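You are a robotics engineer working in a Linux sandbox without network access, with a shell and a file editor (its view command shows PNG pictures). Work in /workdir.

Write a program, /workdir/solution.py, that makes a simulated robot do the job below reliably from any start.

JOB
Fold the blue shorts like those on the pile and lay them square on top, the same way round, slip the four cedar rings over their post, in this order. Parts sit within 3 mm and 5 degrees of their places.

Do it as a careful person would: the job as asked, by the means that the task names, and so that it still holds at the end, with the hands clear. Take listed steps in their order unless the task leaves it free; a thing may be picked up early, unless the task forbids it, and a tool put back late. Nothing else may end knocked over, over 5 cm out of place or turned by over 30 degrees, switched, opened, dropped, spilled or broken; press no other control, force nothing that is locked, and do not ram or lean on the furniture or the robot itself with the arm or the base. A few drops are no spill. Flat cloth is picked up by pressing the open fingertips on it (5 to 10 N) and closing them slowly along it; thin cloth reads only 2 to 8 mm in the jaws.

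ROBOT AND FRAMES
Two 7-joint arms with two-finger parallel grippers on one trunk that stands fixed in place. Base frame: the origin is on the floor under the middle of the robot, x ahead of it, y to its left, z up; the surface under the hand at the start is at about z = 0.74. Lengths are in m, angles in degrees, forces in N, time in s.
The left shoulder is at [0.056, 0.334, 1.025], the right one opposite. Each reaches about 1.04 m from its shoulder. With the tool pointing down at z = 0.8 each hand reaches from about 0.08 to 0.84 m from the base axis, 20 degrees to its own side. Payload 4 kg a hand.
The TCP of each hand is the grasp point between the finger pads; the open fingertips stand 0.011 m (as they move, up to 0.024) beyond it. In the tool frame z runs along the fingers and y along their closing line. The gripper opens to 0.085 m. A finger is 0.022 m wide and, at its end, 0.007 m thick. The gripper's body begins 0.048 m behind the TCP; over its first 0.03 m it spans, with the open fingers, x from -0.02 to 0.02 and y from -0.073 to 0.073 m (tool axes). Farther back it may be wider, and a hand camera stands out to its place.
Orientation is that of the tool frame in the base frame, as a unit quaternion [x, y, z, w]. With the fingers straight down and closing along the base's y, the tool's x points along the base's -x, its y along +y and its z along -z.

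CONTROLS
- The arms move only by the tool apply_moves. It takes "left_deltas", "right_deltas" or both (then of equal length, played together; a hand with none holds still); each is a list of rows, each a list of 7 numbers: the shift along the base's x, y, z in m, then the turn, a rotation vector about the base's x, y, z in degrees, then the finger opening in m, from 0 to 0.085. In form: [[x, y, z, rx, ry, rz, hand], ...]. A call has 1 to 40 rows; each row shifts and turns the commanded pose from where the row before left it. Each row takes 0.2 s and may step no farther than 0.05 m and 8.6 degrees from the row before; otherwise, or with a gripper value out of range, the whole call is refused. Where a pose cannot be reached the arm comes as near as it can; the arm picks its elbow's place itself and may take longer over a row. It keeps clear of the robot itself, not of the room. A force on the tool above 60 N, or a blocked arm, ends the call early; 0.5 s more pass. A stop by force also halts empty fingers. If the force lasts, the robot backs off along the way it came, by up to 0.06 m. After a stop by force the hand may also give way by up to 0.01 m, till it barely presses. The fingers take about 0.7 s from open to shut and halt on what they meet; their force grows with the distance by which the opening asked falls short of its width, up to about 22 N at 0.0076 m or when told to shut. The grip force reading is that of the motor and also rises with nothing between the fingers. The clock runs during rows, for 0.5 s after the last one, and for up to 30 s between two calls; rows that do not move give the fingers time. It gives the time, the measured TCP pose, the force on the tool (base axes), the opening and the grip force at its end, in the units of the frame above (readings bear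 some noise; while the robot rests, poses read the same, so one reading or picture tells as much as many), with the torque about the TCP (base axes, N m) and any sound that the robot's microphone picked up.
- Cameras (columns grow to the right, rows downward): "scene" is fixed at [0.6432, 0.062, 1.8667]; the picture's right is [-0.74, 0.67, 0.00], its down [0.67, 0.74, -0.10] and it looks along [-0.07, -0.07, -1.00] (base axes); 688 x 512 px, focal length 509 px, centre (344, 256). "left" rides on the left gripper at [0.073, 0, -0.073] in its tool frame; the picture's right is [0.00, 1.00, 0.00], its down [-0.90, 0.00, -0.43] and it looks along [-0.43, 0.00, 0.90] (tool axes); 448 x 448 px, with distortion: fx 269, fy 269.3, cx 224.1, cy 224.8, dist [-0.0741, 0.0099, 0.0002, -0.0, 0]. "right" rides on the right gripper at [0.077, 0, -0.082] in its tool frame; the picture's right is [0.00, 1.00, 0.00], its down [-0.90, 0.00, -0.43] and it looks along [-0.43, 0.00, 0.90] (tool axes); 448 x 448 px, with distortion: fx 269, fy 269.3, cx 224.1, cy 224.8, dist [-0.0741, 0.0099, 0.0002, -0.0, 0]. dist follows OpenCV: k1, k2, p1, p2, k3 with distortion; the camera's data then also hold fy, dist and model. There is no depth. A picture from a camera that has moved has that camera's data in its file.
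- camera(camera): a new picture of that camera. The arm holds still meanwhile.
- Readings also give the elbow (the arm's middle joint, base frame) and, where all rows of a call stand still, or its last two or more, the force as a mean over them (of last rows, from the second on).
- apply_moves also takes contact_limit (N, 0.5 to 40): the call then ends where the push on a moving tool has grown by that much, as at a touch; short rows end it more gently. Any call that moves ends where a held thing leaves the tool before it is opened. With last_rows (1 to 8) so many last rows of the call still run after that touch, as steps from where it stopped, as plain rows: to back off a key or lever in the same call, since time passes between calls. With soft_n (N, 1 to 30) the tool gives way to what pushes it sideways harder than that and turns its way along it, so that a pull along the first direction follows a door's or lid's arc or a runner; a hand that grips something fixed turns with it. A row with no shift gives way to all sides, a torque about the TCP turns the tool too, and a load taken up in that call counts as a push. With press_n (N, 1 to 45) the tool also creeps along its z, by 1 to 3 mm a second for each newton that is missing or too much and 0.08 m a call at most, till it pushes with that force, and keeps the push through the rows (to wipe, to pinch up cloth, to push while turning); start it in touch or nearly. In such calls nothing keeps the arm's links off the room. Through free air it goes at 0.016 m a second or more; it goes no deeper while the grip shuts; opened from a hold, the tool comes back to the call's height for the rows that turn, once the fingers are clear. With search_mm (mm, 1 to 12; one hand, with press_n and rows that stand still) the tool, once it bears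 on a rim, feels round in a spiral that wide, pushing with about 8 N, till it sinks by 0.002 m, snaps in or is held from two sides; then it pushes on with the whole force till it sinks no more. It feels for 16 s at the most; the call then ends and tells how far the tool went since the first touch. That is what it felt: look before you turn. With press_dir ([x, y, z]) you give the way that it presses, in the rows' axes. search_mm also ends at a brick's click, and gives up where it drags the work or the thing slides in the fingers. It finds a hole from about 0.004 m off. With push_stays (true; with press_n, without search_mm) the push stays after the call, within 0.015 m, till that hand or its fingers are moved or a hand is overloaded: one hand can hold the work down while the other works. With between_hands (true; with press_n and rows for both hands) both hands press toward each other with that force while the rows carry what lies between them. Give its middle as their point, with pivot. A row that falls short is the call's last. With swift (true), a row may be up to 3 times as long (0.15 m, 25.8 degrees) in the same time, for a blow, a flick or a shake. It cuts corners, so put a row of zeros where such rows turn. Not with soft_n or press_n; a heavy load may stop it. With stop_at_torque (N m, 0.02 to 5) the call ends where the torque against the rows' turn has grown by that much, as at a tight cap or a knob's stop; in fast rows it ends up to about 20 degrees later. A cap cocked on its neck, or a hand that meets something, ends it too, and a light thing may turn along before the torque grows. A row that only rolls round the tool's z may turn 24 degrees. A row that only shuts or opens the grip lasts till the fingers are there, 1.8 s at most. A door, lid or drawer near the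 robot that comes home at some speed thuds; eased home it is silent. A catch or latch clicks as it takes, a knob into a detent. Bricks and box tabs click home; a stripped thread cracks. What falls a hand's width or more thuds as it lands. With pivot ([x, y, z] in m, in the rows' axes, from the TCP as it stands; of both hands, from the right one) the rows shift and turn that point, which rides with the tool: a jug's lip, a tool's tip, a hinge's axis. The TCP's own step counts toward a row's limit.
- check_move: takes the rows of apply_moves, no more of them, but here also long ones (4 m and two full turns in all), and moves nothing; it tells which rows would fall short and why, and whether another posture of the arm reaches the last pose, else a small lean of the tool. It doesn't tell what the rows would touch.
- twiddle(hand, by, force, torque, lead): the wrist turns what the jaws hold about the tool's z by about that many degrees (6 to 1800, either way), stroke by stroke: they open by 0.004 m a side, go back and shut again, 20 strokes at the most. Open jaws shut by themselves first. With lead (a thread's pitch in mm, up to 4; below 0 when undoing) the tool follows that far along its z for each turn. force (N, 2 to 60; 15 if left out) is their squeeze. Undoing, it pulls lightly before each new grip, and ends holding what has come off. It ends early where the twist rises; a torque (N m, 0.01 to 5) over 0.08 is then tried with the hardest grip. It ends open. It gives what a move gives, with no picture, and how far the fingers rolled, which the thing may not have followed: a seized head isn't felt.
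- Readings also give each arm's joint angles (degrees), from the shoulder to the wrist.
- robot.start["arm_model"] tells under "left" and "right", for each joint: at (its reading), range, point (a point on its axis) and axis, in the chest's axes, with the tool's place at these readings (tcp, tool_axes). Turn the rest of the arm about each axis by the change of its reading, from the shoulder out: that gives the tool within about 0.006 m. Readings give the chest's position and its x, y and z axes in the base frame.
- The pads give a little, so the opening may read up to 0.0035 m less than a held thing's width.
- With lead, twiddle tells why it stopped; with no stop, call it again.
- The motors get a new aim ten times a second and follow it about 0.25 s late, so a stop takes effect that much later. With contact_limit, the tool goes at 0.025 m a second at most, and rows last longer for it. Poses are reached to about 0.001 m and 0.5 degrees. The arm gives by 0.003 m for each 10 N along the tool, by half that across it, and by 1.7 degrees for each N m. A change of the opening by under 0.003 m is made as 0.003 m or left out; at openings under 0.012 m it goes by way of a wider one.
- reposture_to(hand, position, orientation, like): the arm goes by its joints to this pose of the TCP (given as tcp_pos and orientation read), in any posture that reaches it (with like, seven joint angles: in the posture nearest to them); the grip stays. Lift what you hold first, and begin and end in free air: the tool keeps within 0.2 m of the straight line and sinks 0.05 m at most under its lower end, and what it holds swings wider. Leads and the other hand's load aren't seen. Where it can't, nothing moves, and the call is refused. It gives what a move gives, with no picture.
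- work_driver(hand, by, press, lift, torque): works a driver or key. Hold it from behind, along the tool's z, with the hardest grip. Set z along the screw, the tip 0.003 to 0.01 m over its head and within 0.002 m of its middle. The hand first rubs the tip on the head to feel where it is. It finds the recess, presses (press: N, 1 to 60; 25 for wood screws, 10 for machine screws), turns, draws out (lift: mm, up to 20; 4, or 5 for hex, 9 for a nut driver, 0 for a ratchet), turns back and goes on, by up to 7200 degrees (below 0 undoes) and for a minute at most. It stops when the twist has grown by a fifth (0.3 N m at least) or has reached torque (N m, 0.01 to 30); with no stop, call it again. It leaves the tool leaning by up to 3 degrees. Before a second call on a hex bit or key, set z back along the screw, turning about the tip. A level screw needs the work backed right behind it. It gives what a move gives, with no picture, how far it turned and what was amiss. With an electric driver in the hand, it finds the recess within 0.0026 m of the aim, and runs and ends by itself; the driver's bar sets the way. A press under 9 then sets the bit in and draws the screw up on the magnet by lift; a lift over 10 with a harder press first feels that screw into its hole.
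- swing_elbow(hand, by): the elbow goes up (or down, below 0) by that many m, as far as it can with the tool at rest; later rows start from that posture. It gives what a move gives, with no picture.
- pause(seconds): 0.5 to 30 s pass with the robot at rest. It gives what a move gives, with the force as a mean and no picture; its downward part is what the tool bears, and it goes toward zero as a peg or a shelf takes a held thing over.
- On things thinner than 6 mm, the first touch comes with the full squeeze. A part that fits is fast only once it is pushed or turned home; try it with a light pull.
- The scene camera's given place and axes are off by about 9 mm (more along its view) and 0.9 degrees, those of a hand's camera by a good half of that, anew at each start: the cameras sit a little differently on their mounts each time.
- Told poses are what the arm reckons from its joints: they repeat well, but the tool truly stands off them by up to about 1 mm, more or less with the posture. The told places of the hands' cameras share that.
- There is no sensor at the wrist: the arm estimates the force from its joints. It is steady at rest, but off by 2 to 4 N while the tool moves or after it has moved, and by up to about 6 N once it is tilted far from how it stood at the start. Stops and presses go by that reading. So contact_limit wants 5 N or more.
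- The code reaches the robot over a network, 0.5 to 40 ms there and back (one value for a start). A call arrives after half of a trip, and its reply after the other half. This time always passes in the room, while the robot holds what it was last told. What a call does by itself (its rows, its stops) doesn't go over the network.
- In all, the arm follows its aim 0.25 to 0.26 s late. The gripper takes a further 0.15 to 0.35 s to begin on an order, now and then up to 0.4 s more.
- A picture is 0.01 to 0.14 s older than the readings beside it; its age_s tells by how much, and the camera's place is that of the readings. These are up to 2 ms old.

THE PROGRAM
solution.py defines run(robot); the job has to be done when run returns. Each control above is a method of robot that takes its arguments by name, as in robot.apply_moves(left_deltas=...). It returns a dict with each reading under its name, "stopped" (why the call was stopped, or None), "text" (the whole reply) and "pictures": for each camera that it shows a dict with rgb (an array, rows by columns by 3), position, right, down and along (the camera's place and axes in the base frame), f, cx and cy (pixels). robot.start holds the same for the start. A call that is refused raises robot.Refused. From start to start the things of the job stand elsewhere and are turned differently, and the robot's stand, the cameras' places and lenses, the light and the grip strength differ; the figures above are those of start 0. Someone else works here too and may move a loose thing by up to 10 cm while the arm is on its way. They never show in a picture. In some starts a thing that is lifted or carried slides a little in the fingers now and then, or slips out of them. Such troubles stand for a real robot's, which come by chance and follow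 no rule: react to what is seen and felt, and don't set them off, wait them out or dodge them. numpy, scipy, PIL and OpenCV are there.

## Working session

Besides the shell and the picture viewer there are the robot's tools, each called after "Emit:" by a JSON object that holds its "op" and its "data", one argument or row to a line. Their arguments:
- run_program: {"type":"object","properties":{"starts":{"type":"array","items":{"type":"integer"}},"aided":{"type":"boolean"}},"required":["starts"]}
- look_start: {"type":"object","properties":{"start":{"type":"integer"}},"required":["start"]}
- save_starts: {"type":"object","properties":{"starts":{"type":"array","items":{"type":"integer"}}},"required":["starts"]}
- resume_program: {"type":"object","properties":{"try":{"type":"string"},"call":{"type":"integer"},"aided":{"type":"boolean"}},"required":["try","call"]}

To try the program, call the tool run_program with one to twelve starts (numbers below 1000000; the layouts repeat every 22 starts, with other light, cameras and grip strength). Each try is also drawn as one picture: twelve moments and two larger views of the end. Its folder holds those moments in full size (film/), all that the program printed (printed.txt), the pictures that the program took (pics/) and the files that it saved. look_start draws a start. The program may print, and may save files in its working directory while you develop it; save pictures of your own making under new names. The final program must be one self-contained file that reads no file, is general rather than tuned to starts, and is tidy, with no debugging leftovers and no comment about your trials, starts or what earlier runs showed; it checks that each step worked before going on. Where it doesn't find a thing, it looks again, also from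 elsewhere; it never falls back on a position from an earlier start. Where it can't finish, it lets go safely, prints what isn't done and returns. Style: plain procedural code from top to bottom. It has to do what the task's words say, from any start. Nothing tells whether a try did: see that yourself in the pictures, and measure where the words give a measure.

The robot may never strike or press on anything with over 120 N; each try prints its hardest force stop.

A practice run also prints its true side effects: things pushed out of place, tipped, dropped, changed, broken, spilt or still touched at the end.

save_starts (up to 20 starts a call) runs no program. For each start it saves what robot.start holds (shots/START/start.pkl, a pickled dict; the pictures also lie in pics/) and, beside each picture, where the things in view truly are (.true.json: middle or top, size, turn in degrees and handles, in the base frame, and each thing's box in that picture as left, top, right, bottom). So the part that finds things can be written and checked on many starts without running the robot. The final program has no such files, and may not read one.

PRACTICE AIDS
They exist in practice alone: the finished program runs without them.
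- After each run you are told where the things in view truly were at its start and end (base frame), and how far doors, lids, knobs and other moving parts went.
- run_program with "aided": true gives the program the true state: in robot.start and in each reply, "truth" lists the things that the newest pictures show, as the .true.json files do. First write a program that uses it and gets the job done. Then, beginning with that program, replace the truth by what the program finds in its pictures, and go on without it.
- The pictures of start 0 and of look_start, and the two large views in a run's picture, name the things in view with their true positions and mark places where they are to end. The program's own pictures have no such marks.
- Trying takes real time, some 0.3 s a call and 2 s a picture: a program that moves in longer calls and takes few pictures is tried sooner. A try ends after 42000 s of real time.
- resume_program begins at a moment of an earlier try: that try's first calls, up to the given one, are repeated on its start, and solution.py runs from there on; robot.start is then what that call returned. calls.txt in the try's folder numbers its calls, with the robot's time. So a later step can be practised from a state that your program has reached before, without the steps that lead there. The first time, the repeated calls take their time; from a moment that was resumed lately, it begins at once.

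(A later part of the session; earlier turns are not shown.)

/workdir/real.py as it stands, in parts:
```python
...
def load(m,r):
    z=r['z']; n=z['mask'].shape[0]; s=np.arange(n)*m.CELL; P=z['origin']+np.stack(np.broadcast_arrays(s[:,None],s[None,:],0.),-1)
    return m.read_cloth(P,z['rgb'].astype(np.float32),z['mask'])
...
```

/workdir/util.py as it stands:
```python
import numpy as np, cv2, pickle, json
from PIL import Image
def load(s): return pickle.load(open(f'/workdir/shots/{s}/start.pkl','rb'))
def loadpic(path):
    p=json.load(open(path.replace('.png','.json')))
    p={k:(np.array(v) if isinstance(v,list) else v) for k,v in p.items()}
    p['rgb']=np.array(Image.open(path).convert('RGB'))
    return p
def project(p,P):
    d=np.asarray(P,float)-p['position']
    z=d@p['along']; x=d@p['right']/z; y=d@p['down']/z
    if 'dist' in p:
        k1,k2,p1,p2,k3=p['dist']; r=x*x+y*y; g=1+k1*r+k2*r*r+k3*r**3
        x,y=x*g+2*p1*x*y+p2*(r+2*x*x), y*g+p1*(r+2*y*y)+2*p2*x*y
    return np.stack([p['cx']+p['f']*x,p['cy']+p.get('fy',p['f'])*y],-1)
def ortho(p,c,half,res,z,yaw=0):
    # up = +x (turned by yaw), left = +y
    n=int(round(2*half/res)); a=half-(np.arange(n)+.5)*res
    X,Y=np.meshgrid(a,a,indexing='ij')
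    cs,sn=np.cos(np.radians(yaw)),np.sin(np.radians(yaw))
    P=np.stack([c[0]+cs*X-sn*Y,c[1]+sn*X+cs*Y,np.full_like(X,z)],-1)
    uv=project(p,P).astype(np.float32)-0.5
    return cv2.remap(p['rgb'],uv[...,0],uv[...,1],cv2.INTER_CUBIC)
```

```bash
cd /workdir; cat src/p.py src/c.py; cat world.py
```

```text
# ---------------------------------------------------------------- pictures

def photo(hand):
    now["looked"] = hand
    return dict(now["robot"].camera(camera=hand)["pictures"][hand], camera=hand, gap=gap(hand))


def glance(hand, target, height, roll=0, above=15):
    """A picture of a point from as nearly overhead as the arm can, with the point so far above the picture's middle."""
    toward = way(outward(hand, target))
    for slant in np.radians(np.arange(0, 66, 3)):
        eye = target + height * (UP - np.tan(slant) * toward)
        rotation = turn(target - eye, -roll) * frame(target - eye, toward) * turn([0, 1, 0], 25.6 - above)
        p = eye - rotation.apply([0.075, 0, -0.078])
        if slack(hand, p, rotation) > 0.005:
            break
    rise(hand)
    rest(other(hand))
    travel(hand, p, rotation)
    rest(other(hand))
    return photo(hand)


def mounted(picture, mount=None):
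    """The camera's true place and axes (rows: right, down, along), given its mounting error."""
    mount = now["mount"][picture["camera"]] if mount is None else mount
    axes = np.array([picture["right"], picture["down"], picture["along"]])
    return picture["position"] + mount[:3] @ axes, Rotation.from_rotvec(mount[3:]).as_matrix() @ axes


def colours(picture, points, fingers=True):
    """The picture's colours at a grid of points in the room, and where it shows them."""
    eye, axes = mounted(picture)
    ray = (points - eye) @ axes.T
    seen = ray[..., 2] > 0.55 * np.linalg.norm(ray, axis=-1)
    x, y = (np.where(seen, ray[..., k] / np.maximum(ray[..., 2], 1e-6), 0) for k in (0, 1))
    k1, k2, p1, p2, k3 = picture.get("dist", np.zeros(5))
    r = x * x + y * y
    gain = 1 + k1 * r + k2 * r ** 2 + k3 * r ** 3
    column = picture["cx"] + picture["f"] * (x * gain + 2 * p1 * x * y + p2 * (r + 2 * x * x))
    row = picture["cy"] + picture.get("fy", picture["f"]) * (y * gain + p1 * (r + 2 * y * y) + 2 * p2 * x * y)
    height, width = picture["rgb"].shape[:2]
    seen &= (column > 2) & (column < width - 2) & (row > 2) & (row < height - 2)
    if fingers and picture["camera"] in HANDS:
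        between = abs(column - picture["cx"]) < 52
        seen &= row < (np.where(between, 355, 245) if picture["gap"] > 0.08 else 215)
    rgb = cv2.remap(np.asarray(picture["rgb"], np.float32), (column - 0.5).astype(np.float32),
                    (row - 0.5).astype(np.float32), cv2.INTER_CUBIC)
    return np.maximum(rgb, 0), seen


def grid(centre, half, cell):
    """A level square of points; rows run along x and columns along y."""
    steps = np.arange(-half, half, cell)
    return centre + np.stack(np.broadcast_arrays(steps[:, None], steps[None, :], 0.0), -1)


def tint(rgb, weights):
    return rgb @ np.float32(weights) / (rgb.sum(-1) + 20)


def blue(rgb):
    return tint(cv2.GaussianBlur(rgb, (0, 0), 0.7), [-1, 0, 1]) > 0.075


def disk(radius, cell):
    size = 2 * int(round(radius / cell)) + 1
    return cv2.getStructuringElement(cv2.MORPH_ELLIPSE, (size, size))


def opened(mask, radius, cell):
    return cv2.morphologyEx(mask.astype(np.uint8), cv2.MORPH_OPEN, disk(radius, cell)) > 0


def closed(mask, radius, cell):
    return cv2.morphologyEx(mask.astype(np.uint8), cv2.MORPH_CLOSE, disk(radius, cell)) > 0


def blobs(mask, least):
    """The connected parts of a mask with at least so many cells, the largest first."""
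    count, labels, stats, _ = cv2.connectedComponentsWithStats(mask.astype(np.uint8))
    return [labels == k for k in sorted(range(1, count), key=lambda k: -stats[k, 4]) if stats[k, 4] >= least]


# ---------------------------------------------------------------- seeing rings and post

def round_edge(picture, rough, radius, fingers=True):
    """Fit the outline of a level wooden disk, as thick as a ring, near a rough centre. None if it does not fit."""
    eye, _ = mounted(picture)
    rays = way(np.arange(0, 360, 6))
    centre, grown = np.array(rough, float), 0.0
    for width in (0.009, 0.004):
        slant = at(centre - eye) / (eye[2] - centre[2]) * RING_THICKNESS / 2
        offsets = np.linspace(-width, width, 41)
        reach = radius + grown + abs(rays @ slant)
        rgb, seen = colours(picture, centre + (reach[:, None] + offsets)[..., None] * rays[:, None], fingers)
        warm = cv2.GaussianBlur(rgb @ np.float32([2, -1, -1]), (9, 1), 0)
        drop = warm[:, :-4] - warm[:, 4:]
        good = seen.all(1) & (drop.max(1) > 0.3 * np.median(drop.max(1)))
        if good.sum() < 36:
            return None
        found, design = offsets[2:-2][drop.argmax(1)][good], np.c_[rays[good, :2], np.ones(good.sum())]
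        fit = least_squares(lambda v: design @ v - found, np.zeros(3), loss="cauchy", f_scale=0.0005)
        centre += at(fit.x)
        grown += fit.x[2]
    return centre if np.median(abs(fit.fun)) < 0.0012 and abs(grown) < 0.2 * radius else None


def wooden_things(picture, centre, half):
    """The loose rings and the posts that a picture shows on the table around a point."""
    points = grid(at(centre, TABLE + RING_THICKNESS / 2), half, CELL)
    rgb, seen = colours(picture, points)
    seen &= off_table(points, -0.01) == 0
    if not seen.any():
        return {"ring": [], "post": []}
    rgb = cv2.GaussianBlur(rgb, (0, 0), 1)
    warm, red = tint(rgb, [1, 0, -1]), tint(rgb, [1, -2, 1])
    wood = seen & (warm > np.percentile(warm[seen], 70) + 0.07) & (warm > 0.08)
    posts = [round_edge(picture, points[blob].mean(0), POST_RADIUS)
             for blob in blobs(opened(closed(wood, 0.006, CELL), 0.03, CELL), 1)]
    rings = [round_edge(picture, points[blob].mean(0), RING_RADIUS)
             for blob in blobs(opened(closed(wood & (red > 0.08), 0.012, CELL), 0.012, CELL), 1)]
    posts = [p for p in posts if p is not None]
    return {"ring": [r for r in rings if r is not None and all(span(r, p) > 0.058 for p in posts)], "post": posts}


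def groups(points, within):
    """Indices of the points that lie together, the largest group first."""
    found = []
    for k, p in enumerate(points):
        near = [g for g in found if span(p, np.mean([points[j] for j in g], 0)) < within]
        near[0].append(k) if near else found.append([k])
    return sorted(found, key=len, reverse=True)


def calibrate(hand, target):
    """Look at a ring in several ways, and find the mounting error with which all sightings fall on one spot."""
    sightings = []
    for height, roll, above in ((0.42, -40, -10), (0.26, -75, 10), (0.26, 0, 30), (0.26, 0, -12), (0.26, 75, 10), (0.42, 40, 25)):
        picture = glance(hand, target, height, roll, above)
        eye, axes = mounted(picture)
        for found in wooden_things(picture, target, 0.3).values():
            sightings += [(picture, axes @ (p - eye)) for p in found]

    def spots(mount):
        rays = [(eye, ray @ axes) for picture, ray in sightings for eye, axes in [mounted(picture, mount)]]
        return np.array([eye + ray * (TABLE + RING_THICKNESS / 2 - eye[2]) / ray[2] for eye, ray in rays])

    def misses(mount):
        points = spots(mount)[:, :2]
        apart = [(points[g] - np.average(points[g], 0, weights[g] ** 2)) * weights[g, None] for g in same]
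        return np.concatenate([np.concatenate(apart).ravel(), mount / [0.005, 0.005, 0.015, 0.008, 0.008, 0.008]])

    weights = np.array([1 / (0.0002 + 0.002 * ray @ ray) for _, ray in sightings])
    same = [g for g in groups(spots(now["mount"][hand]), 0.035) if len(g) > 1]
    if not same or len(same[0]) < 4:
        return False
    rough = least_squares(misses, np.zeros(6), loss="soft_l1", x_scale=0.005).x
    now["mount"][hand] = least_squares(misses, rough, loss="cauchy", f_scale=2, x_scale=0.005).x
    return True


# ---------------------------------------------------------------- seeing the cloth

def sample(view, name, points):
    cells = np.atleast_2d((points[..., :2] - view["points"][0, 0, :2]) / CELL).astype(np.float32)
    return cv2.remap(view[name].astype(np.float32), cells[..., 1], cells[..., 0], cv2.INTER_LINEAR,
                     borderMode=cv2.BORDER_REPLICATE).reshape(points.shape[:-1])


def evenly(points, step):
    """Evenly spaced points round a closed line."""
    points = np.vstack([points, points[:1]])
    run = np.r_[0, np.cumsum(np.linalg.norm(np.diff(points, axis=0), axis=1))]
    return np.stack([np.interp(np.arange(0, run[-1], step), run, column) for column in points.T], 1)


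def read_cloth(points, rgb, part):
    """What later steps want to know of a piece of cloth; its edge runs anticlockwise."""
    contour = max(cv2.findContours(part.astype(np.uint8), cv2.RETR_EXTERNAL, cv2.CHAIN_APPROX_NONE)[0], key=len)
    mask = cv2.fillPoly(np.zeros(part.shape, np.uint8), [contour], 1)
    edge = gaussian_filter1d(points[contour[:, 0, 1], contour[:, 0, 0]], 1, axis=0, mode="wrap")
    edge = edge if np.cross(edge, np.roll(edge, -1, 0))[:, 2].sum() > 0 else edge[::-1]
    distance = cv2.distanceTransform(1 - mask, cv2.DIST_L2, 5) - cv2.distanceTransform(mask, cv2.DIST_L2, 5)
    return dict(points=points, rgb=rgb, mask=mask, edge=evenly(edge, CELL), middle=points[mask > 0].mean(0),
                area=mask.sum() * CELL ** 2, distance=cv2.GaussianBlur(distance, (0, 0), 1) * CELL,
                shade=np.log(cv2.GaussianBlur(rgb.sum(-1), (0, 0), 0.5) + 20))


def look(centre, height=0.55, thickness=0.005, pile=False):
    """The cloth near a point, pieced together from as many pictures as it needs. The pile is left out unless asked for."""
    points = grid(at(centre, TABLE + thickness), 0.6, CELL)
    rgb, known, cloth = np.zeros(points.shape, np.float32), np.zeros(points.shape[:2], bool), np.zeros(points.shape[:2], bool)
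    target = centre
    for attempt in range(5):
        picture = glance(nearest(target), at(target, TABLE), height)
        colour, seen = colours(picture, points)
        fresh = seen & ~known
        found = blue(colour) & blue(colours(picture, at(points, TABLE + 0.002))[0]) & (off_table(points, -0.03) == 0)
        if not pile:
            eye, _ = mounted(picture)
            behind = points + (eye - points) * (PILE_HEIGHT - thickness) / (eye[2] - TABLE - thickness)
            found &= (on_pile(points, 0.012) == 0) & (on_pile(behind, 0.012) == 0)
        rgb[fresh], cloth[fresh], known = colour[fresh], found[fresh], known | seen
        parts = blobs(opened(cloth, 0.004, CELL), 0.008 / CELL ** 2)
        if not parts:
            return None
        part = min(parts, key=lambda part: span(points[part], centre).min()) if pile else parts[0]
        unseen = blobs((cv2.dilate(part.astype(np.uint8), disk(0.006, CELL)) > 0) & ~known, 20)
        if not unseen:
            break
        target = points[unseen[0]].mean(0)
    return read_cloth(points, rgb, part)


def placed(shape, origin, ahead):
    return origin + shape[:, :1] * ahead - shape[:, 1:] * leftward(ahead)


def fit_shape(view, shape, headings):
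    """Where an outline fits the cloth best: its origin, its direction, and how far the two edges lie apart at most."""
    rim = evenly(shape, 0.004)

    def misfit(pose):
        return np.hypot(sample(view, "distance", placed(rim, at(pose), way(pose[2]))), 0.003).sum()

    fits = []
    for angle in headings:
        pose = at(view["middle"] - placed(rim, 0, way(angle)).mean(0), angle)
        simplex = pose + np.vstack([np.zeros(3), np.diag([0.015, 0.015, 8])])
        fits.append(minimize(misfit, pose, method="Nelder-Mead", options=dict(initial_simplex=simplex, xatol=0.02, fatol=1e-4)))
    pose = min(fits, key=lambda fit: fit.fun).x
    origin, ahead = at(pose, TABLE), way(pose[2])
    apart = span(view["edge"][::3, None], placed(rim, origin, ahead))
    return origin, ahead, max(apart.min(0).max(), apart.min(1).max())


def bends(edge, reach):
    """How sharply the edge turns at each point: above zero at corners, below in notches."""
    n = int(reach / CELL)
    before, after = edge - np.roll(edge, n, 0), np.roll(edge, -n, 0) - edge
    return np.degrees(np.arctan2(np.cross(before, after)[:, 2], dot(before, after)))


def inwards(edge):
    return unit(leftward(np.roll(edge, -12, 0) - np.roll(edge, 12, 0)))


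def leave(view, start, direction):
    """Where a line from a point on the cloth leaves it."""
    line = start + np.arange(0, 0.6, 0.001)[:, None] * direction
    return line[np.argmax(sample(view, "distance", line) > 0)]


def stitching(view, points, across, width=0.005, depth=0.05):
    """How much each point looks like part of a thin dark line, with cloth equally bright on both sides."""
    middle = sample(view, "shade", points)
    a, b = (sample(view, "shade", points + side * width * across) for side in (1, -1))
    return np.clip((np.minimum(a, b) - middle - 0.1 * abs(a - b)) / depth, -0.3, 1) * (np.maximum(a, b) - middle < 0.38)


def best_path(gain):
    """The rows and columns of the smooth path down a table of gains that has the greatest sum, and that sum."""
    total, came = np.zeros(gain.shape), np.zeros(gain.shape, int)
    for k in range(1, len(gain)):
        options = [0 * total[k], np.roll(total[k - 1], 1) - 0.4, total[k - 1], np.roll(total[k - 1], -1) - 0.4]
        came[k], total[k] = np.argmax(options, 0), np.max(options, 0) + gain[k]
    path = [np.unravel_index(total.argmax(), total.shape)]
    while came[path[-1]]:
        path.append((path[-1][0] - 1, (path[-1][1] + came[path[-1]] - 2) % gain.shape[1]))
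    return tuple(np.transpose(path[::-1])), total.max()


def find_band(view):
    """Points along the waistband's seam, with the band on their left: a faint line runs 24 mm out, and an edge 40 mm out."""
    best, steps = (4, None), np.arange(-0.38, 0.38, CELL)
    for along in way(np.arange(0, 360, 15)):
        points = view["middle"] + steps[:, None, None] * along + steps[:, None] * leftward(along)
        inside, shade = sample(view, "distance", points) < -0.001, sample(view, "shade", points)
        seam, faint = (cv2.blur(stitching(view, points, leftward(along), *size) * inside, (1, 5)) for size in ((0.01, 0.08), (0.006, 0.03)))
        step = np.clip(abs(np.roll(shade, 2, 1) - np.roll(shade, -2, 1)) / 0.12 - 0.7, 0, 1)
        faint, edge, broken = (np.roll(cv2.dilate(cv2.blur(sign, (1, 5)), np.ones((1, wide))), -out, 1)
                               for sign, wide, out in ((faint, 3, 12), (step, 5, 20), (step, 5, 9)))
        gain = seam * (0.3 + 0.35 * edge + 0.35 * faint) + 0.15 * (edge + faint) - 0.4 * broken - 0.38
        path, total = best_path((gain - ~(inside & np.roll(inside, -14, 1)))[::2])
        best = max(best, (total, points[::2][path]), key=lambda found: found[0])
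    return None if best[1] is None else gaussian_filter1d(best[1], 2, axis=0, mode="nearest")


def find_middle_seam(view, band, along):
    """Where the middle seam meets the band (an index) and its direction, or None."""
    starts, options = np.stack([band, band + CELL * along], 1).reshape(-1, 1, 3), []
    for angle in np.arange(-111, -68, 1.5):
        down = way(heading(along) + angle).repeat(2, 0)[:, None]
        lines = starts + np.arange(0.012, 0.14, CELL)[:, None] * down
        beside = np.ptp([sample(view, "shade", lines + offset * leftward(down)) for offset in (-0.013, -0.007, 0.007, 0.013)], axis=0)
        scores = (stitching(view, lines, leftward(down), 0.006, 0.04) * np.clip(2.3 - beside / 0.08, 0, 1)).mean(1)
        options.append((scores.max(), scores.argmax() // 2, down[scores.argmax(), 0]))
    score, k, down = max(options, key=lambda option: option[0])
    return (k, down) if score > 0.38 else None


def find_waist(view):
    """The visible waistband, or None: its ends, each with its direction and length from the middle seam, and that seam.

    Where the middle seam is hidden, the lengths count from the middle of the visible part.
    """
    band = find_band(view)
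    if band is None or len(band) < 20:
        return None
    along = unit(gaussian_filter1d(np.gradient(band, axis=0), 8, axis=0))
    run, ends = np.r_[0, np.cumsum(span(band[1:], band[:-1]))], []
    for k, inner, sense in ((0, 8, -1), (-1, -9, 1)):
        direction, out = sense * along[inner], leftward(along[inner])
        beyond = (leave(view, band[inner] + 0.024 * out, direction) - band[k]) @ direction
        beyond = beyond if beyond < 0.075 else 0.012
        ends.append(dict(point=band[k] + beyond * direction + 0.021 * out, along=direction, run=run[k] + sense * beyond))
    seam = find_middle_seam(view, band, along)
    middle = run[seam[0]] if seam else (ends[0]["run"] + ends[1]["run"]) / 2
    for end in ends:
        end["length"] = abs(end["run"] - middle)
    return dict(ends=ends, seam=seam and (leave(view, band[seam[0]], -seam[1]), seam[1]),
                whole=all(0.44 * WAIST < end["length"] < 0.58 * WAIST for end in ends))


def find_corners(view, waist):
    """The corners of the outline: point, way inward, and how likely (-1 to 1) it is a sewn corner rather than a fold."""
    edge = view["edge"]
    sharp = gaussian_filter1d(bends(edge, 0.025), 2, mode="wrap")
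    peaks = (sharp > 35) & (sharp >= np.max([np.roll(sharp, k) for k in range(-15, 16)], 0)) & (on_pile(edge, 0.03) == 0)
    smooth = gaussian_filter1d(edge, 3, axis=0, mode="wrap")
    inward = unit(leftward(np.roll(smooth, -5, 0) - np.roll(smooth, 5, 0)))[:, None]
    line = stitching(view, smooth[:, None] + np.arange(0.013, 0.029, 0.001)[:, None] * inward, inward)
    hem = gaussian_filter1d(line, 8, axis=0, mode="wrap").max(1)
    found = []
    for k in np.flatnonzero(peaks) if peaks.sum() > 2 else range(0, len(edge), 60):
        sewn = np.clip((max(hem[k - 18], hem[(k + 18) % len(edge)]) - 0.1) / 0.2, 0, 1) * (sharp[k] > 50)
        for end in waist["ends"] if waist and waist["seam"] else []:
            if span(end["point"], edge[k]) < 0.05:
                sewn = 0.7 if end["length"] > 0.44 * WAIST else -1
        found.append((edge[k], inwards(edge)[k], sewn))
    return found


def find_legs(view, middle, down):
    """The inner corners of both hems, left and right of the middle seam, if the legs lie flat. Or None."""
    edge = view["edge"]
    along, across = (edge - middle) @ down, (edge - middle) @ leftward(down)
    crotch = np.argmin(along + 2 * abs(across) + (along < 0.2))
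    if along[crotch] > LENGTH - 0.03 or abs(across[crotch]) > 0.07:
        return None
    found = []
    for side in (1, -1):
        run = (crotch + side * np.arange(130)) % len(edge)
        corner = run[np.argmax(along[run] - side * across[run])]
        hem = unit(edge[(corner + side * 50) % len(edge)] - edge[corner])
        if not LENGTH - 0.05 < along[corner] < LENGTH + 0.03 or hem @ leftward(down) * side < 0.8:
            return None
        found.append(edge[corner])
    apart = found[0] - found[1]
    return found if apart @ leftward(down) < 0.14 and abs(apart @ down) < 0.035 else None
# a drawn stand-in world, for dry runs of the whole program
import sys,os,pickle,json,glob,importlib.util,time,numpy as np,cv2
from scipy.spatial.transform import Rotation as Rot
from fake import Fake,module,truth0
from util import loadpic,ortho
TAB={0:(0,.43),1:(0,.46),2:(44,.56),3:(-45,.516),4:(0,.416),6:(0,.42),7:(44,.52),8:(0,.42),9:(0,.46),10:(-45,.504),11:(0,.42),13:(45,.568),14:(45,.5),15:(0,.42),16:(0,.42),17:(0,.42),19:(0,.42),20:(-45,.516),21:(0,.42)}
PILES=pickle.load(open('/workdir/piles.pkl','rb'))
def sprite(run,k,origin,hd,flip=False):
    p=loadpic(sorted(glob.glob(f'/workdir/runs/{run}/pics/*scene.png'))[k]); im=ortho(p,origin,.6,.002,.745,hd); f=im.astype(float)
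    m=((f[...,2]-f[...,0])/(f.sum(-1)+20)>.08).astype(np.uint8); n,l,st,_=cv2.connectedComponentsWithStats(cv2.morphologyEx(m,cv2.MORPH_OPEN,np.ones((7,7)))); m=l==1+st[1:,4].argmax() if k>1 else l==l[300,300]
    return (im[:,::-1],m[:,::-1]) if flip else (im,m)
SPR={'heap':sprite('015_start11',1,(.687,-.011),0),'open':sprite('015_start231',3,(.53,0),180),'flat':sprite('015_start11',5,(.745,-.12),-90)}
class World(Fake):
    def __init__(s,st,m):
        super().__init__(st); s.m=m; T=truth0(st); a,d=TAB[st]; s.A=m.way(a); s.L=m.leftward(s.A); heap=m.at(np.array([t for t in T if t['name']=='blue shorts'][0]['centre']))
        s.O=s.A*d+s.L*(heap@s.L); s.cloth=('heap',heap,s.A); s.pile=(m.at(np.r_[PILES[st][0][:2],0]),m.way(PILES[st][1])); s.rings=[]
        for t in T:
            if t['name']=='ring post': s.post=m.at(np.array(t['centre']),.7475)
            if t['name']=='cedar ring' and all(m.span(np.array(t['centre']),r)>.01 for r in s.rings): s.rings.append(m.at(np.array(t['centre']),.7475))
        for u,v in ((.06,-.3),(.07,.5),(.45,.3),(.06,-.55)):
            p=m.at(s.O+s.A*u+s.L*v,.7475)
            if len(s.rings)<4 and all(m.span(p,r)>.1 for r in s.rings+[s.post]): s.rings.append(p)
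        s.held={}; s.warn={}; s.op={'left':.085,'right':.085}; s.pics=0
        s.mount={h:np.random.RandomState(st+k).randn(6)*[.003,.003,.012,.006,.006,.006] for k,h in enumerate(m.HANDS)}
        u,v=np.meshgrid(np.arange(448)+.5,np.arange(448)+.5); p=s.start['pictures']['left']; s.rays={}
        for h in m.HANDS:
            p=s.start['pictures'][h]; K=np.array([[p['f'],0,p['cx']],[0,p['fy'],p['cy']],[0,0,1]]); xy=cv2.undistortPoints(np.dstack([u,v]).reshape(-1,1,2),K,np.array(p['dist'])).reshape(448,448,2); s.rays[h]=np.dstack([xy,np.ones((448,448))])
    def pose(s,h): return np.array(s.r[h+'_tcp_pos']),Rot.from_quat(s.r[h+'_orientation'])
    def flag(s,kind,v):
        who=[f.function for f in __import__('inspect').stack(0) if f.function in ('open_out','spread','halve','fold_across','stack','shift','thread','calibrate','look','scan','fetch','take_up','slide')][-1:]
        k=(kind,*who); s.warn[k]=round(max(s.warn.get(k,0),float(v)),3)
        if kind!='j7': s.m.log('WARN',k,float(v),*[(s.pose(h)[0],round(s.m.lean_of(s.pose(h)[1])),round(s.m.yaw_of(s.pose(h)[1]))) for h in s.m.HANDS])
    def check(s):
        m=s.m; pts={}
        for h in m.HANDS:
            p,R=s.pose(h); sl=m.slack(h,p,R); z=R.apply(m.UP)
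            if sl<-.008: s.flag('reach',-sl)
            low=.74-(p[2]-m.hangs_below(R,s.op[h]))
            if low>.006 and m.depth_in(p,s.O,s.A,(0,.72),(-.8,.8)): s.flag('low',low)
            if (p-s.O)@s.A>.65: s.flag('wall',(p-s.O)@s.A)
            if abs(m.posture(h,p,R)[6])>165: s.flag('j7',abs(m.posture(h,p,R)[6]))
            w=p-.3095*z; e=m.shoulder(h)+m.elbow_for(w-m.shoulder(h)); pts[h]=np.vstack([np.linspace(p-.03*z,w,6),np.linspace(w,e,5)])
        d=np.linalg.norm(pts['left'][:,None]-pts['right'],axis=-1).min()
        if d<.15: s.flag('close',.15-d)
    def apply_moves(s,left_deltas=None,right_deltas=None,**kw):
        m=s.m; D={h:d for h,d in (('left',left_deltas),('right',right_deltas)) if d}; assert len({len(d) for d in D.values()})==1 and len(list(D.values())[0])<=40
        for k in range(len(list(D.values())[0])):
            t=s.r['time_s']; Fake.apply_moves(s,**{h+'_deltas':[d[k]] for h,d in D.items()}); s.r['time_s']=t+.2
            for h,d in D.items():
                p,R=s.pose(h); g=s.op[h]=d[k][6]
                if h in s.held:
                    o,off,w=s.held[h]
                    if o is not None: o[:]=p+R.apply(off)
                    if g>w+.003: del s.held[h]
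                else:
                    for o,w,z in [(r,.042,0) for r in s.rings]+[(s.post,.011,.055)]:
                        if g<w and np.linalg.norm(o+z*m.UP-p)<.03: s.held[h]=(o,R.inv().apply(o-p),w)
                    if g<.006 and h not in s.held: s.held[h]=(None,0,.006)
                s.r[h+'_finger_gap']=s.held[h][2] if h in s.held else g
            s.check()
        s.r['time_s']=round(s.r['time_s']+.5,1); return s.r
    def reposture_to(s,**k):
        r=Fake.reposture_to(s,**k); s.check(); return r
    def camera(s,camera):
        m=s.m; pic=dict(s.start['pictures'][camera]); s.pics+=1
        if camera!='scene':
            p,R=s.pose(camera); ax=R.apply([[0,1,0],[-.9018,0,-.432],[-.432,0,.9018]]); pic.update(position=p+R.apply([.075,0,-.078]),right=ax[0],down=ax[1],along=ax[2])
            eye,ax=m.mounted(dict(pic,camera=camera),s.mount[camera]); ray=(s.rays[camera]@ax).astype(np.float32); ray[...,2]=np.minimum(ray[...,2],-.01)
            hit=lambda z: eye+ray*((z-eye[2])/ray[...,2:]); im=np.zeros((448,448,3),np.uint8)+np.uint8([110,112,115]); P=hit(.74)
            im[m.depth_in(P,s.O,s.A,(0,.72),(-.8,.8))>0]=(215,205,185)
            def poly(shape,o,a,zs):
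                if eye[2]<.8: return
                for z in zs:
                    Q=m.at(m.placed(m.evenly(shape,.01),m.at(o),a),z); c=(Q-eye)@ax.T
                    if c[:,2].min()<.03 or abs(c[:,:2]/c[:,2:]).max()>2: continue
                    uv=cv2.projectPoints(c,np.zeros(3),np.zeros(3),np.array([[pic['f'],0,pic['cx']],[0,pic['fy'],pic['cy']],[0,0,1]]),np.array(pic['dist']))[0]-.5
                    cv2.fillPoly(im,[np.round(uv*16).astype(np.int32)],col,cv2.LINE_AA,4)
            col=(75,100,160); poly(m.PILE,*s.pile,(.74,.755,.77)); kind,o,a=s.cloth
            if kind in SPR:
                P=hit(.745); mx,my=(300-((P-o)@m.leftward(a))/.002-.5).astype(np.float32),(300-((P-o)@a)/.002-.5).astype(np.float32)
                k=cv2.remap(SPR[kind][1].astype(np.uint8),mx,my,cv2.INTER_NEAREST)>0; im[k]=cv2.remap(np.ascontiguousarray(SPR[kind][0]),mx,my,cv2.INTER_LINEAR)[k]
            elif kind!='none': poly(getattr(m,kind),o,a,(.74,.748))
            circ=m.way(np.arange(0,360,10))[:,:2]; col=(205,150,80); poly(circ*.042,s.post,s.A,s.post[2]+np.linspace(-.0075,.0075,4))
            for r in s.rings: col=(160,70,50); poly(circ*.021,r,s.A,r[2]+np.linspace(-.0075,.0075,4))
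            pic['rgb']=cv2.GaussianBlur(im,(0,0),.5)
        return {'pictures':{camera:pic},'text':'','stopped':None}
if __name__=='__main__':
  for st in map(int,sys.argv[1:]):
    d=f'/tmp/x_start{st}'; os.system(f'rm -rf {d}'); os.makedirs(d); os.chdir(d); m=module(); w=World(st,m); t=time.time(); out=[]
    def wrap(name,after):
        f=getattr(m,name)
        def g(*a):
            r=f(*a); after(*a); return r
        setattr(m,name,g)
    def laid(lead,plan,width,lengths):
        c,p,f=plan; p=m.at(p); kind='HALVED' if min(lengths.values())<.3 else {'heap':'open'}.get(w.cloth[0],'flat')
        w.cloth=(kind,p+f*.01+m.leftward(f)*.23,-m.leftward(f)) if kind=='HALVED' else (kind,p,f)
        out.append(f"{kind}:{lead[0]} c{c:.2f} u{(p-w.O)@w.A:.2f} v{(p-w.O)@w.L:.2f} h{m.wrap(m.heading(f)-m.heading(w.A)):.0f}")
    wrap('lay',laid); wrap('fold_across',lambda v,o,a:setattr(w,'cloth',('FOLDED',o+a*.265,a))); wrap('stack',lambda *a:setattr(w,'cloth',('none',0,0)))
    wrap('drag',lambda p,g:(out.append('drag'),setattr(w,'cloth',(w.cloth[0],w.cloth[1]+m.at(g-p),w.cloth[2]))))
    m.run(w)
    print(st,*out,sep=' | '); print('   ',w.warn,'rings',[round(float(m.span(r,w.post))*1000,1) for r in w.rings],'pile',np.round(m.span(m.now['pile'][0],w.pile[0]),4),f"t={w.r['time_s']} pics={w.pics} cpu={time.time()-t:.0f}",flush=True)
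```

View /workdir/start0/pics/000_scene.png

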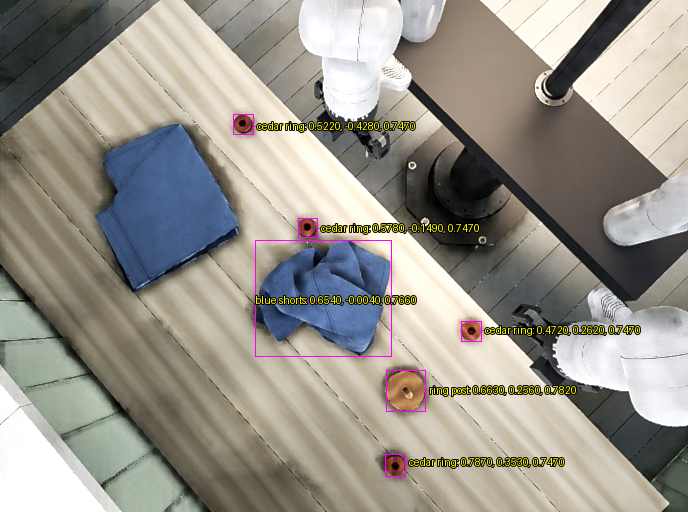

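```bash
cd /workdir; cat src/r.py; python3 - <<'E'
import pickle
print(pickle.load(open('piles.pkl','rb')))
E
cat real.py seq.py ops.py side.py
```

```text
# ---------------------------------------------------------------- moving rings and post

def stretch(hand, a, b):
    """How hard it is for a hand to carry a thing between two places without tipping it; over 0.1 it may not manage."""
    a, b = span(a, shoulder(hand)), span(b, shoulder(hand))
    far = np.maximum(a, b)
    return 0.2 * over(far, 0.6) + 3 * (over(far, 0.92) + over(abs(a - b), 0.27) + over(0.35, np.minimum(a, b)))


def free_spot(thing, allowed):
    """The hand and the allowed spot that suit best for putting a thing aside."""
    spots = on_table(np.arange(0.07, 0.56, 0.02)[:, None], np.arange(-0.66, 0.67, 0.02)).reshape(-1, 3)
    free = allowed(spots) & (on_pile(spots, 0.07) == 0)
    for neighbour in now["things"]:
        if neighbour is not thing:
            free &= span(spots, neighbour["place"]) > (0.085 if neighbour["kind"] == thing["kind"] else 0.12)
    cost = 10 * ~free + 0.1 * span(spots, thing["place"]) + off_table(spots, 0.12)
    cost += 0.7 * np.minimum(*(stretch(hand, spots, now["home"]) for hand in HANDS))
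    costs = np.array([cost + stretch(hand, spots, thing["place"]) for hand in HANDS])
    hand, k = np.unravel_index(costs.argmin(), costs.shape)
    return HANDS[hand], at(spots[k], thing["place"][2])


def leaning_out(hand, p, lean):
    return turn(way(outward(hand, p) - 90), lean) * upright(outward(hand, p))


def peek(place, rotation):
    """Where the tool, so turned, shows its camera a place just beyond the fingers."""
    sight, camera = rotation.apply([[-0.1, 0, 1], [0.075, 0, -0.078]])
    return place - camera + sight * (TABLE + HOVER + camera[2] - place[2]) / sight[2]


def spot(picture, thing):
    """Where a picture shows a thing now, or None."""
    others = [t["place"] for t in every(thing["kind"]) if t is not thing]
    found = [p for p in wooden_things(picture, thing["place"], 0.25)[thing["kind"]] if all(span(p, o) > 0.025 for o in others)]
    return min(found, key=lambda p: span(p, thing["place"]), default=None)


def pick_up(hand, thing, goal):
    """Grip a ring or the post's pin, leaning enough to reach the goal as well."""
    ring = thing["kind"] == "ring"
    rest(other(hand))
    for twist in (0, 0, 0, 45, -45, 80):
        place = thing["place"]
        lean = max(lean_of(level(hand, at(p, TABLE + z), way(outward(hand, p) + 90))) for p in (place, goal) for z in (0.02, 0.12))
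        rotation = level(hand, at(place, TABLE + 0.02), way(outward(hand, place) + 90 + ring * twist), lean)
        looking = reaching(hand, peek(place, rotation), rotation)
        travel(hand, peek(place, looking), looking)
        found = spot(photo(hand), thing)
        close = found is not None and span(found, place) < 0.025
        found = spot(glance(hand, place, 0.45), thing) if found is None else found
        if found is None:
            return False
        thing["place"] = found
        if not close:
            continue
        width = 2 * RING_RADIUS if ring else 0.011
        grip = found - rotation.apply(UP) * (tip_length(width) - 0.010)
        grip[2] = TABLE + (0.002 if ring else 0.052) - tip_offset(rotation, width)[2]
        go(hand, at(grip, grip[2] + 0.07), rotation, 0.065)
        if (not ring or go(hand, grip + 0.02 * UP)) and go(hand, grip, contact_limit=10):
            go(hand, opening=max(width - 0.012, 0))
            if abs(gap(hand) - width) < 0.006:
                return True
            go(hand, opening=0.065)
        rise(hand)
    return False


def swing_to(hand, goal, rotation, height):
    """Carry a thing round the shoulder at a height of the TCP, turning only about the vertical."""
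    start, first = position(hand), orientation(hand)
    swing = wrap(outward(hand, goal) - outward(hand, start))
    roll = wrap(yaw_of(rotation) - yaw_of(first))
    points = []
    for part in np.linspace(0, 1, 2 + int(abs(swing) / 15)):
        radius = (1 - part) * span(start, shoulder(hand)) + part * span(goal, shoulder(hand))
        p = at(shoulder(hand) + radius * way(outward(hand, start) + part * swing), height)
        points.append((p, turn(UP, part * roll) * first))
    return move({hand: points + [(goal, rotation)]}) and gap(hand) > now["opening"][hand] + 0.005


def put_down(hand, thing, hold, goal):
    """Set a thing on the table; hold leads from the thing to the TCP. It is carried low unless something tall lies on the way."""
    roll = turn(UP, wrap(outward(hand, goal) - yaw_of(orientation(hand))))
    end = goal + roll.apply(hold)
    line = np.linspace(position(hand), end, 30)
    clear = 0.11 if thing["kind"] == "ring" else 0.055
    tall = np.vstack([now["shorts"], placed(evenly(PILE, 0.02), *now["pile"])] + [t["place"] for t in every("post") if t is not thing])
    lift = 0.11 if span(line[:, None], tall).min() < clear else 0.03
    done = swing_to(hand, end + 0.012 * UP, roll * orientation(hand), max(end[2] + lift, position(hand)[2]))
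    if done:
        go(hand, end - 0.001 * UP, contact_limit=7)
        thing["place"] = goal
    go(hand, opening=0.065)
    rise(hand)
    return done


def shift(hand, thing, goal):
    """Move a thing across the table. If it is missed or lost, find everything again."""
    if pick_up(hand, thing, goal):
        if thing["kind"] == "post" and not now["parked"]:
            now.update(home=thing["place"], parked=True)
        if put_down(hand, thing, position(hand) - thing["place"], goal):
            return True
    find_things([])
    return False


def in_the_way(points):
    """Whether points lie where the shorts will be spread, folded and carried."""
    front, ahead = now["table"]
    side = leftward(ahead) * np.sign((now["shorts"].mean(0) - now["pile"][0]) @ leftward(ahead))
    edge, along = dot(placed(PILE, *now["pile"]) - front, side).max(), dot(points - front, side)
    return (along > edge - 0.18) & (along < min(edge + 0.82, TABLE_LENGTH / 2 - 0.25)) | (on_pile(points, 0.1) > 0)


def make_room():
    """Put the post and the rings aside."""
    now.update(home=every("post")[0]["place"], parked=False)
    for attempt in range(12):
        crowd = [thing for thing in now["things"] if in_the_way(thing["place"])]
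        if not crowd:
            return True
        hand, goal = free_spot(crowd[0], lambda spots: ~in_the_way(spots))
        shift(hand, crowd[0], goal)
    return False


def return_post():
    """Put the post back where it stood."""
    for attempt in range(5):
        if not every("post"):
            return False
        post = every("post")[0]
        hand = min(HANDS, key=lambda hand: stretch(hand, post["place"], now["home"]))
        if not now["parked"] or span(post["place"], now["home"]) < 0.015:
            return True
        if shift(hand, post, now["home"]):
            found = spot(glance(hand, now["home"], 0.3), post)
            if found is None:
                find_things([])
            else:
                post["place"] = found
    return False


def thread(hand, ring, post):
    """Slip one ring over the post."""
    if not pick_up(hand, ring, post["place"]):
        return False
    hold = position(hand) - ring["place"]
    for attempt in range(5):
        roll = turn(UP, wrap(outward(hand, post["place"]) - yaw_of(orientation(hand))))
        rotation, hold = roll * orientation(hand), roll.apply(hold)
        if not swing_to(hand, peek(post["place"], rotation), rotation, TABLE + HOVER):
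            rise(hand)
            return False
        picture = photo(hand)
        found, expected = spot(picture, post), post["place"]
        if found is None:
            break
        post["place"] = found
        if span(found, expected) > 0.02:
            continue
        centre = round_edge(picture, position(hand) - hold, RING_RADIUS, fingers=False)
        hold = hold if centre is None else position(hand) - centre
        seat = TABLE + max((now["threaded"] + 1.7) * RING_THICKNESS, 0.04)
        if go(hand, at(found, TABLE + POST_HEIGHT + 0.016) + hold, rotation):
            go(hand, at(found, seat) + hold, contact_limit=7)
        if gap(hand) < 0.035:
            rise(hand)
            return False
        if (position(hand) - hold)[2] < TABLE + POST_HEIGHT - 0.006:
            go(hand, opening=0.065)
            rise(hand)
            now["things"] = [thing for thing in now["things"] if thing is not ring]
            travel(hand, peek(found, rotation), rotation)
            picture = photo(hand)
            after = spot(picture, post)
            done = after is not None and span(after, found) < 0.015 and spot(picture, {"kind": "ring", "place": found}) is None
            now["threaded"] += done
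            return done
    put_down(hand, ring, hold, ring["place"])
    return False


def thread_rings():
    """Slip all rings over the post; one that no hand can take there directly is first brought nearer."""
    for attempt in range(16):
        if not every("ring"):
            now["things"] = list_things(scan())
            now["threaded"] = min(now["threaded"], 4 - len(every("ring")))
        if not every("ring") or not every("post"):
            break
        post = every("post")[0]
        now["home"] = post["place"]
        ring = min(every("ring"), key=lambda ring: span(ring["place"], post["place"]))
        hand = min(HANDS, key=lambda hand: stretch(hand, ring["place"], post["place"]))
        if stretch(hand, ring["place"], post["place"]) > 0.1:
            hand, goal = free_spot(ring, lambda spots: np.minimum(*(stretch(h, spots, post["place"]) for h in HANDS)) < 0.07)
            shift(hand, ring, goal)
        elif not thread(hand, ring, post):
            now["threaded"] = 4 - len(every("ring")) if find_things([]) else now["threaded"]
    return now["threaded"] == 4
{0: (array([ 0.68131899, -0.25217337]), np.float64(-11.320762683331044)), 1: (array([ 0.77602864, -0.3416929 ]), np.float64(-21.892307839888872)), 2: (array([0.69700331, 0.53235891]), np.float64(22.25214810899552)), 3: (array([ 0.34801077, -0.66718893]), np.float64(-47.47495494643575)), 7: (array([0.67668355, 0.41735137]), np.float64(21.875935577541785)), 9: (array([ 0.73936369, -0.32969856]), np.float64(-15.876024694781426)), 10: (array([ 0.32498184, -0.7886806 ]), np.float64(-49.57834579146897)), 13: (array([0.69168756, 0.50067557]), np.float64(31.22963097170227)), 14: (array([0.72394676, 0.24126089]), np.float64(26.79869421505631)), 15: (array([ 0.67669203, -0.31608383]), np.float64(0.7919266267026139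)), 17: (array([ 0.62205322, -0.38359372]), np.float64(10.774271446351706)), 19: (array([ 0.64543482, -0.4067342 ]), np.float64(8.989234537934749)), 4: (array([0.58480301, 0.05016823]), 7.0), 6: (array([ 0.65783153, -0.23546471]), 15.0), 8: (array([ 0.58108622, -0.32766426]), 10.0), 16: (array([ 0.5491713 , -0.33612598]), 21.0), 20: (array([ 0.41914214, -0.61742431]), -45.0), 21: (array([ 0.58927861, -0.17958873]), -2.0), 11: (array([ 0.724, -0.245]), -9.5)}
import glob,re,numpy as np,cv2,pickle
def views(pattern='runs/018_*',top=.76):
    out=[]
    for d in sorted(glob.glob('/workdir/'+pattern)):
        for l in open(d+'/log.txt'):
            g=re.match(r'VIEW (\d+) pic (\d+) ([\d.]+) (\{.*\})',l)
            if g and glob.glob(f'{d}/v{int(g[1]):02d}.npz'):
                z=np.load(f'{d}/v{int(g[1]):02d}.npz')
                if z['origin'][2]<top: out.append(dict(name=d.split('start')[-1]+'.'+g[1],d=d,k=int(g[1]),pic=int(g[2]),truth=eval(g[4]),z=z))
    return out
def load(m,r):
    z=r['z']; n=z['mask'].shape[0]; s=np.arange(n)*m.CELL; P=z['origin']+np.stack(np.broadcast_arrays(s[:,None],s[None,:],0.),-1)
    return m.read_cloth(P,z['rgb'].astype(np.float32),z['mask'])
def crop(im,mask,n=160):
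    c=np.argwhere(mask>0); c=(c.min(0)+c.max(0))/2; return np.ascontiguousarray(cv2.getRectSubPix(im,(2*n,2*n),(c[1],c[0]))[::-1,::-1])
# views of each run in order, with true corners (hem green, waist red) and the next grips (orange)
import sys,real,re,cv2,numpy as np
from fake import module
m=module(); S=int(sys.argv[2]); N=int(sys.argv[3]); rows=[]
for st in sys.argv[4:]:
    st,*rng=st.split(':'); V=real.views(f'runs/{sys.argv[1]}_start{st}',.79); L=open(V[0]['d']+'/log.txt').read(); ims=[]
    for r in V:
        if r['k']<3 or rng and not int(rng[0])<=r['k']<=int(rng[1]): continue
        v=real.load(m,r); s=v['shade']; hp=s-cv2.GaussianBlur(s,(0,0),4); g=np.clip(150+hp*350+(s-np.median(s[v['mask']>0]))*100,0,255); g[v['mask']==0]=235
        im=cv2.cvtColor(g.astype(np.uint8),cv2.COLOR_GRAY2BGR); px=lambda p:tuple(int(round(x)) for x in ((np.array(p[:2])-v['points'][0,0,:2])/m.CELL)[::-1])
        for k,p in enumerate(r['truth'].get('own_corners') or []): cv2.circle(im,px(p),5,(0,160,0) if k<2 else (0,0,255),2)
        T=L[L.index(f"VIEW {r['k']} "):].split('\nVIEW')[0]; op=re.findall(r'> (open_out|spread|halve|fold_across|stack|take_up|fetch)',T); pre=T.split('< grip')[0].split('\n')[-2] if '< grip' in T else ''
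        P=[np.array(eval(p)) for p in re.findall(r'[lr]:(\[.*?\])',pre)]
        for p in P: cv2.drawMarker(im,px(p),(0,140,255),cv2.MARKER_TILTED_CROSS,14,3)
        im=cv2.resize(real.crop(im,v['mask'],165),(S,S),interpolation=cv2.INTER_AREA); cv2.putText(im,f"{r['name']} {op[-1][:5] if op else ''} {'MISS' if 'grip False' in T else ''}{'SLIP' if 'lay False' in T else ''}",(2,11),0,.38,(0,0,200),1,cv2.LINE_AA); ims.append(im)
    ims+=[ims[0]*0]*(-len(ims)%N); rows+=[np.hstack(ims[k:k+N]) for k in range(0,len(ims),N)]
cv2.imwrite('v/a.png',np.vstack(rows))
# one line per run: the operations and their outcome
import sys,glob,re
for d in sorted(glob.glob(f'/workdir/runs/{sys.argv[1]}_*'),key=lambda d:int(d.split('start')[-1])):
    out=[]
    try: L=open(d+'/log.txt').read().split('\n')
    except Exception: continue
    for l in L:
        g=re.match(r'> (open_out|spread|halve|fold_across|stack|take_up|fetch|slide) real=(\d+)',l)
        if g: out.append(f"{g[1][:5]}@{int(g[2])//60}")
        g=re.match(r'VIEW (\d+) pic \d+ (\S+)',l)
        if g: out.append(f"[{g[1]}]")
        g=re.match(r'< tauten ([\d.]+)',l)
        if g: out.append('w'+g[1][1:4])
        if l.startswith('< grip False'): out.append('MISS')
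        if l.startswith('< lay False'): out.append('SLIP')
        if 'Traceback' in l: out.append('EXC')
        if 'TRAVEL!' in l: out.append('T!')
        if 'MOVE!' in l and out and 'contact' not in l: out.append('!')
    print(d.split('start')[-1],*out)
import sys,glob,pickle,cv2,numpy as np
from fake import module
m=module(); ims=[]; S=int(sys.argv[2])
for st in sys.argv[4:]:
    for f in sorted(glob.glob(f'runs/{sys.argv[1]}_start{st}/s*_*.pkl')):
        if not any(k in f for k in sys.argv[3].split(',')): continue
        d=pickle.load(open(f,'rb')); p=d['pic']; T=[t for t in d['truth'] or [] if t['name']=='blue shorts']; im=np.ascontiguousarray(p['rgb'][...,::-1])
        if T:
            q=(np.array(T[0]['centre'])-p['position'])@np.array([p['right'],p['down'],p['along']]).T; c=(p['cx']+p['f']*q[0]/q[2],p['cy']+p['f']*q[1]/q[2]); n=int(p['f']*.55/q[2]); im=cv2.getRectSubPix(im,(n,n),c)
        im=cv2.resize(im,(S,S),interpolation=cv2.INTER_CUBIC); cv2.putText(im,st+' '+f.split('/')[-1][:-4],(2,11),0,.4,(0,0,255),1,cv2.LINE_AA); ims.append(im)
N=1600//S; ims+=[ims[0]*0]*(-len(ims)%N); cv2.imwrite('v/a.png',np.vstack([np.hstack(ims[k:k+N]) for k in range(0,len(ims),N)]))
```

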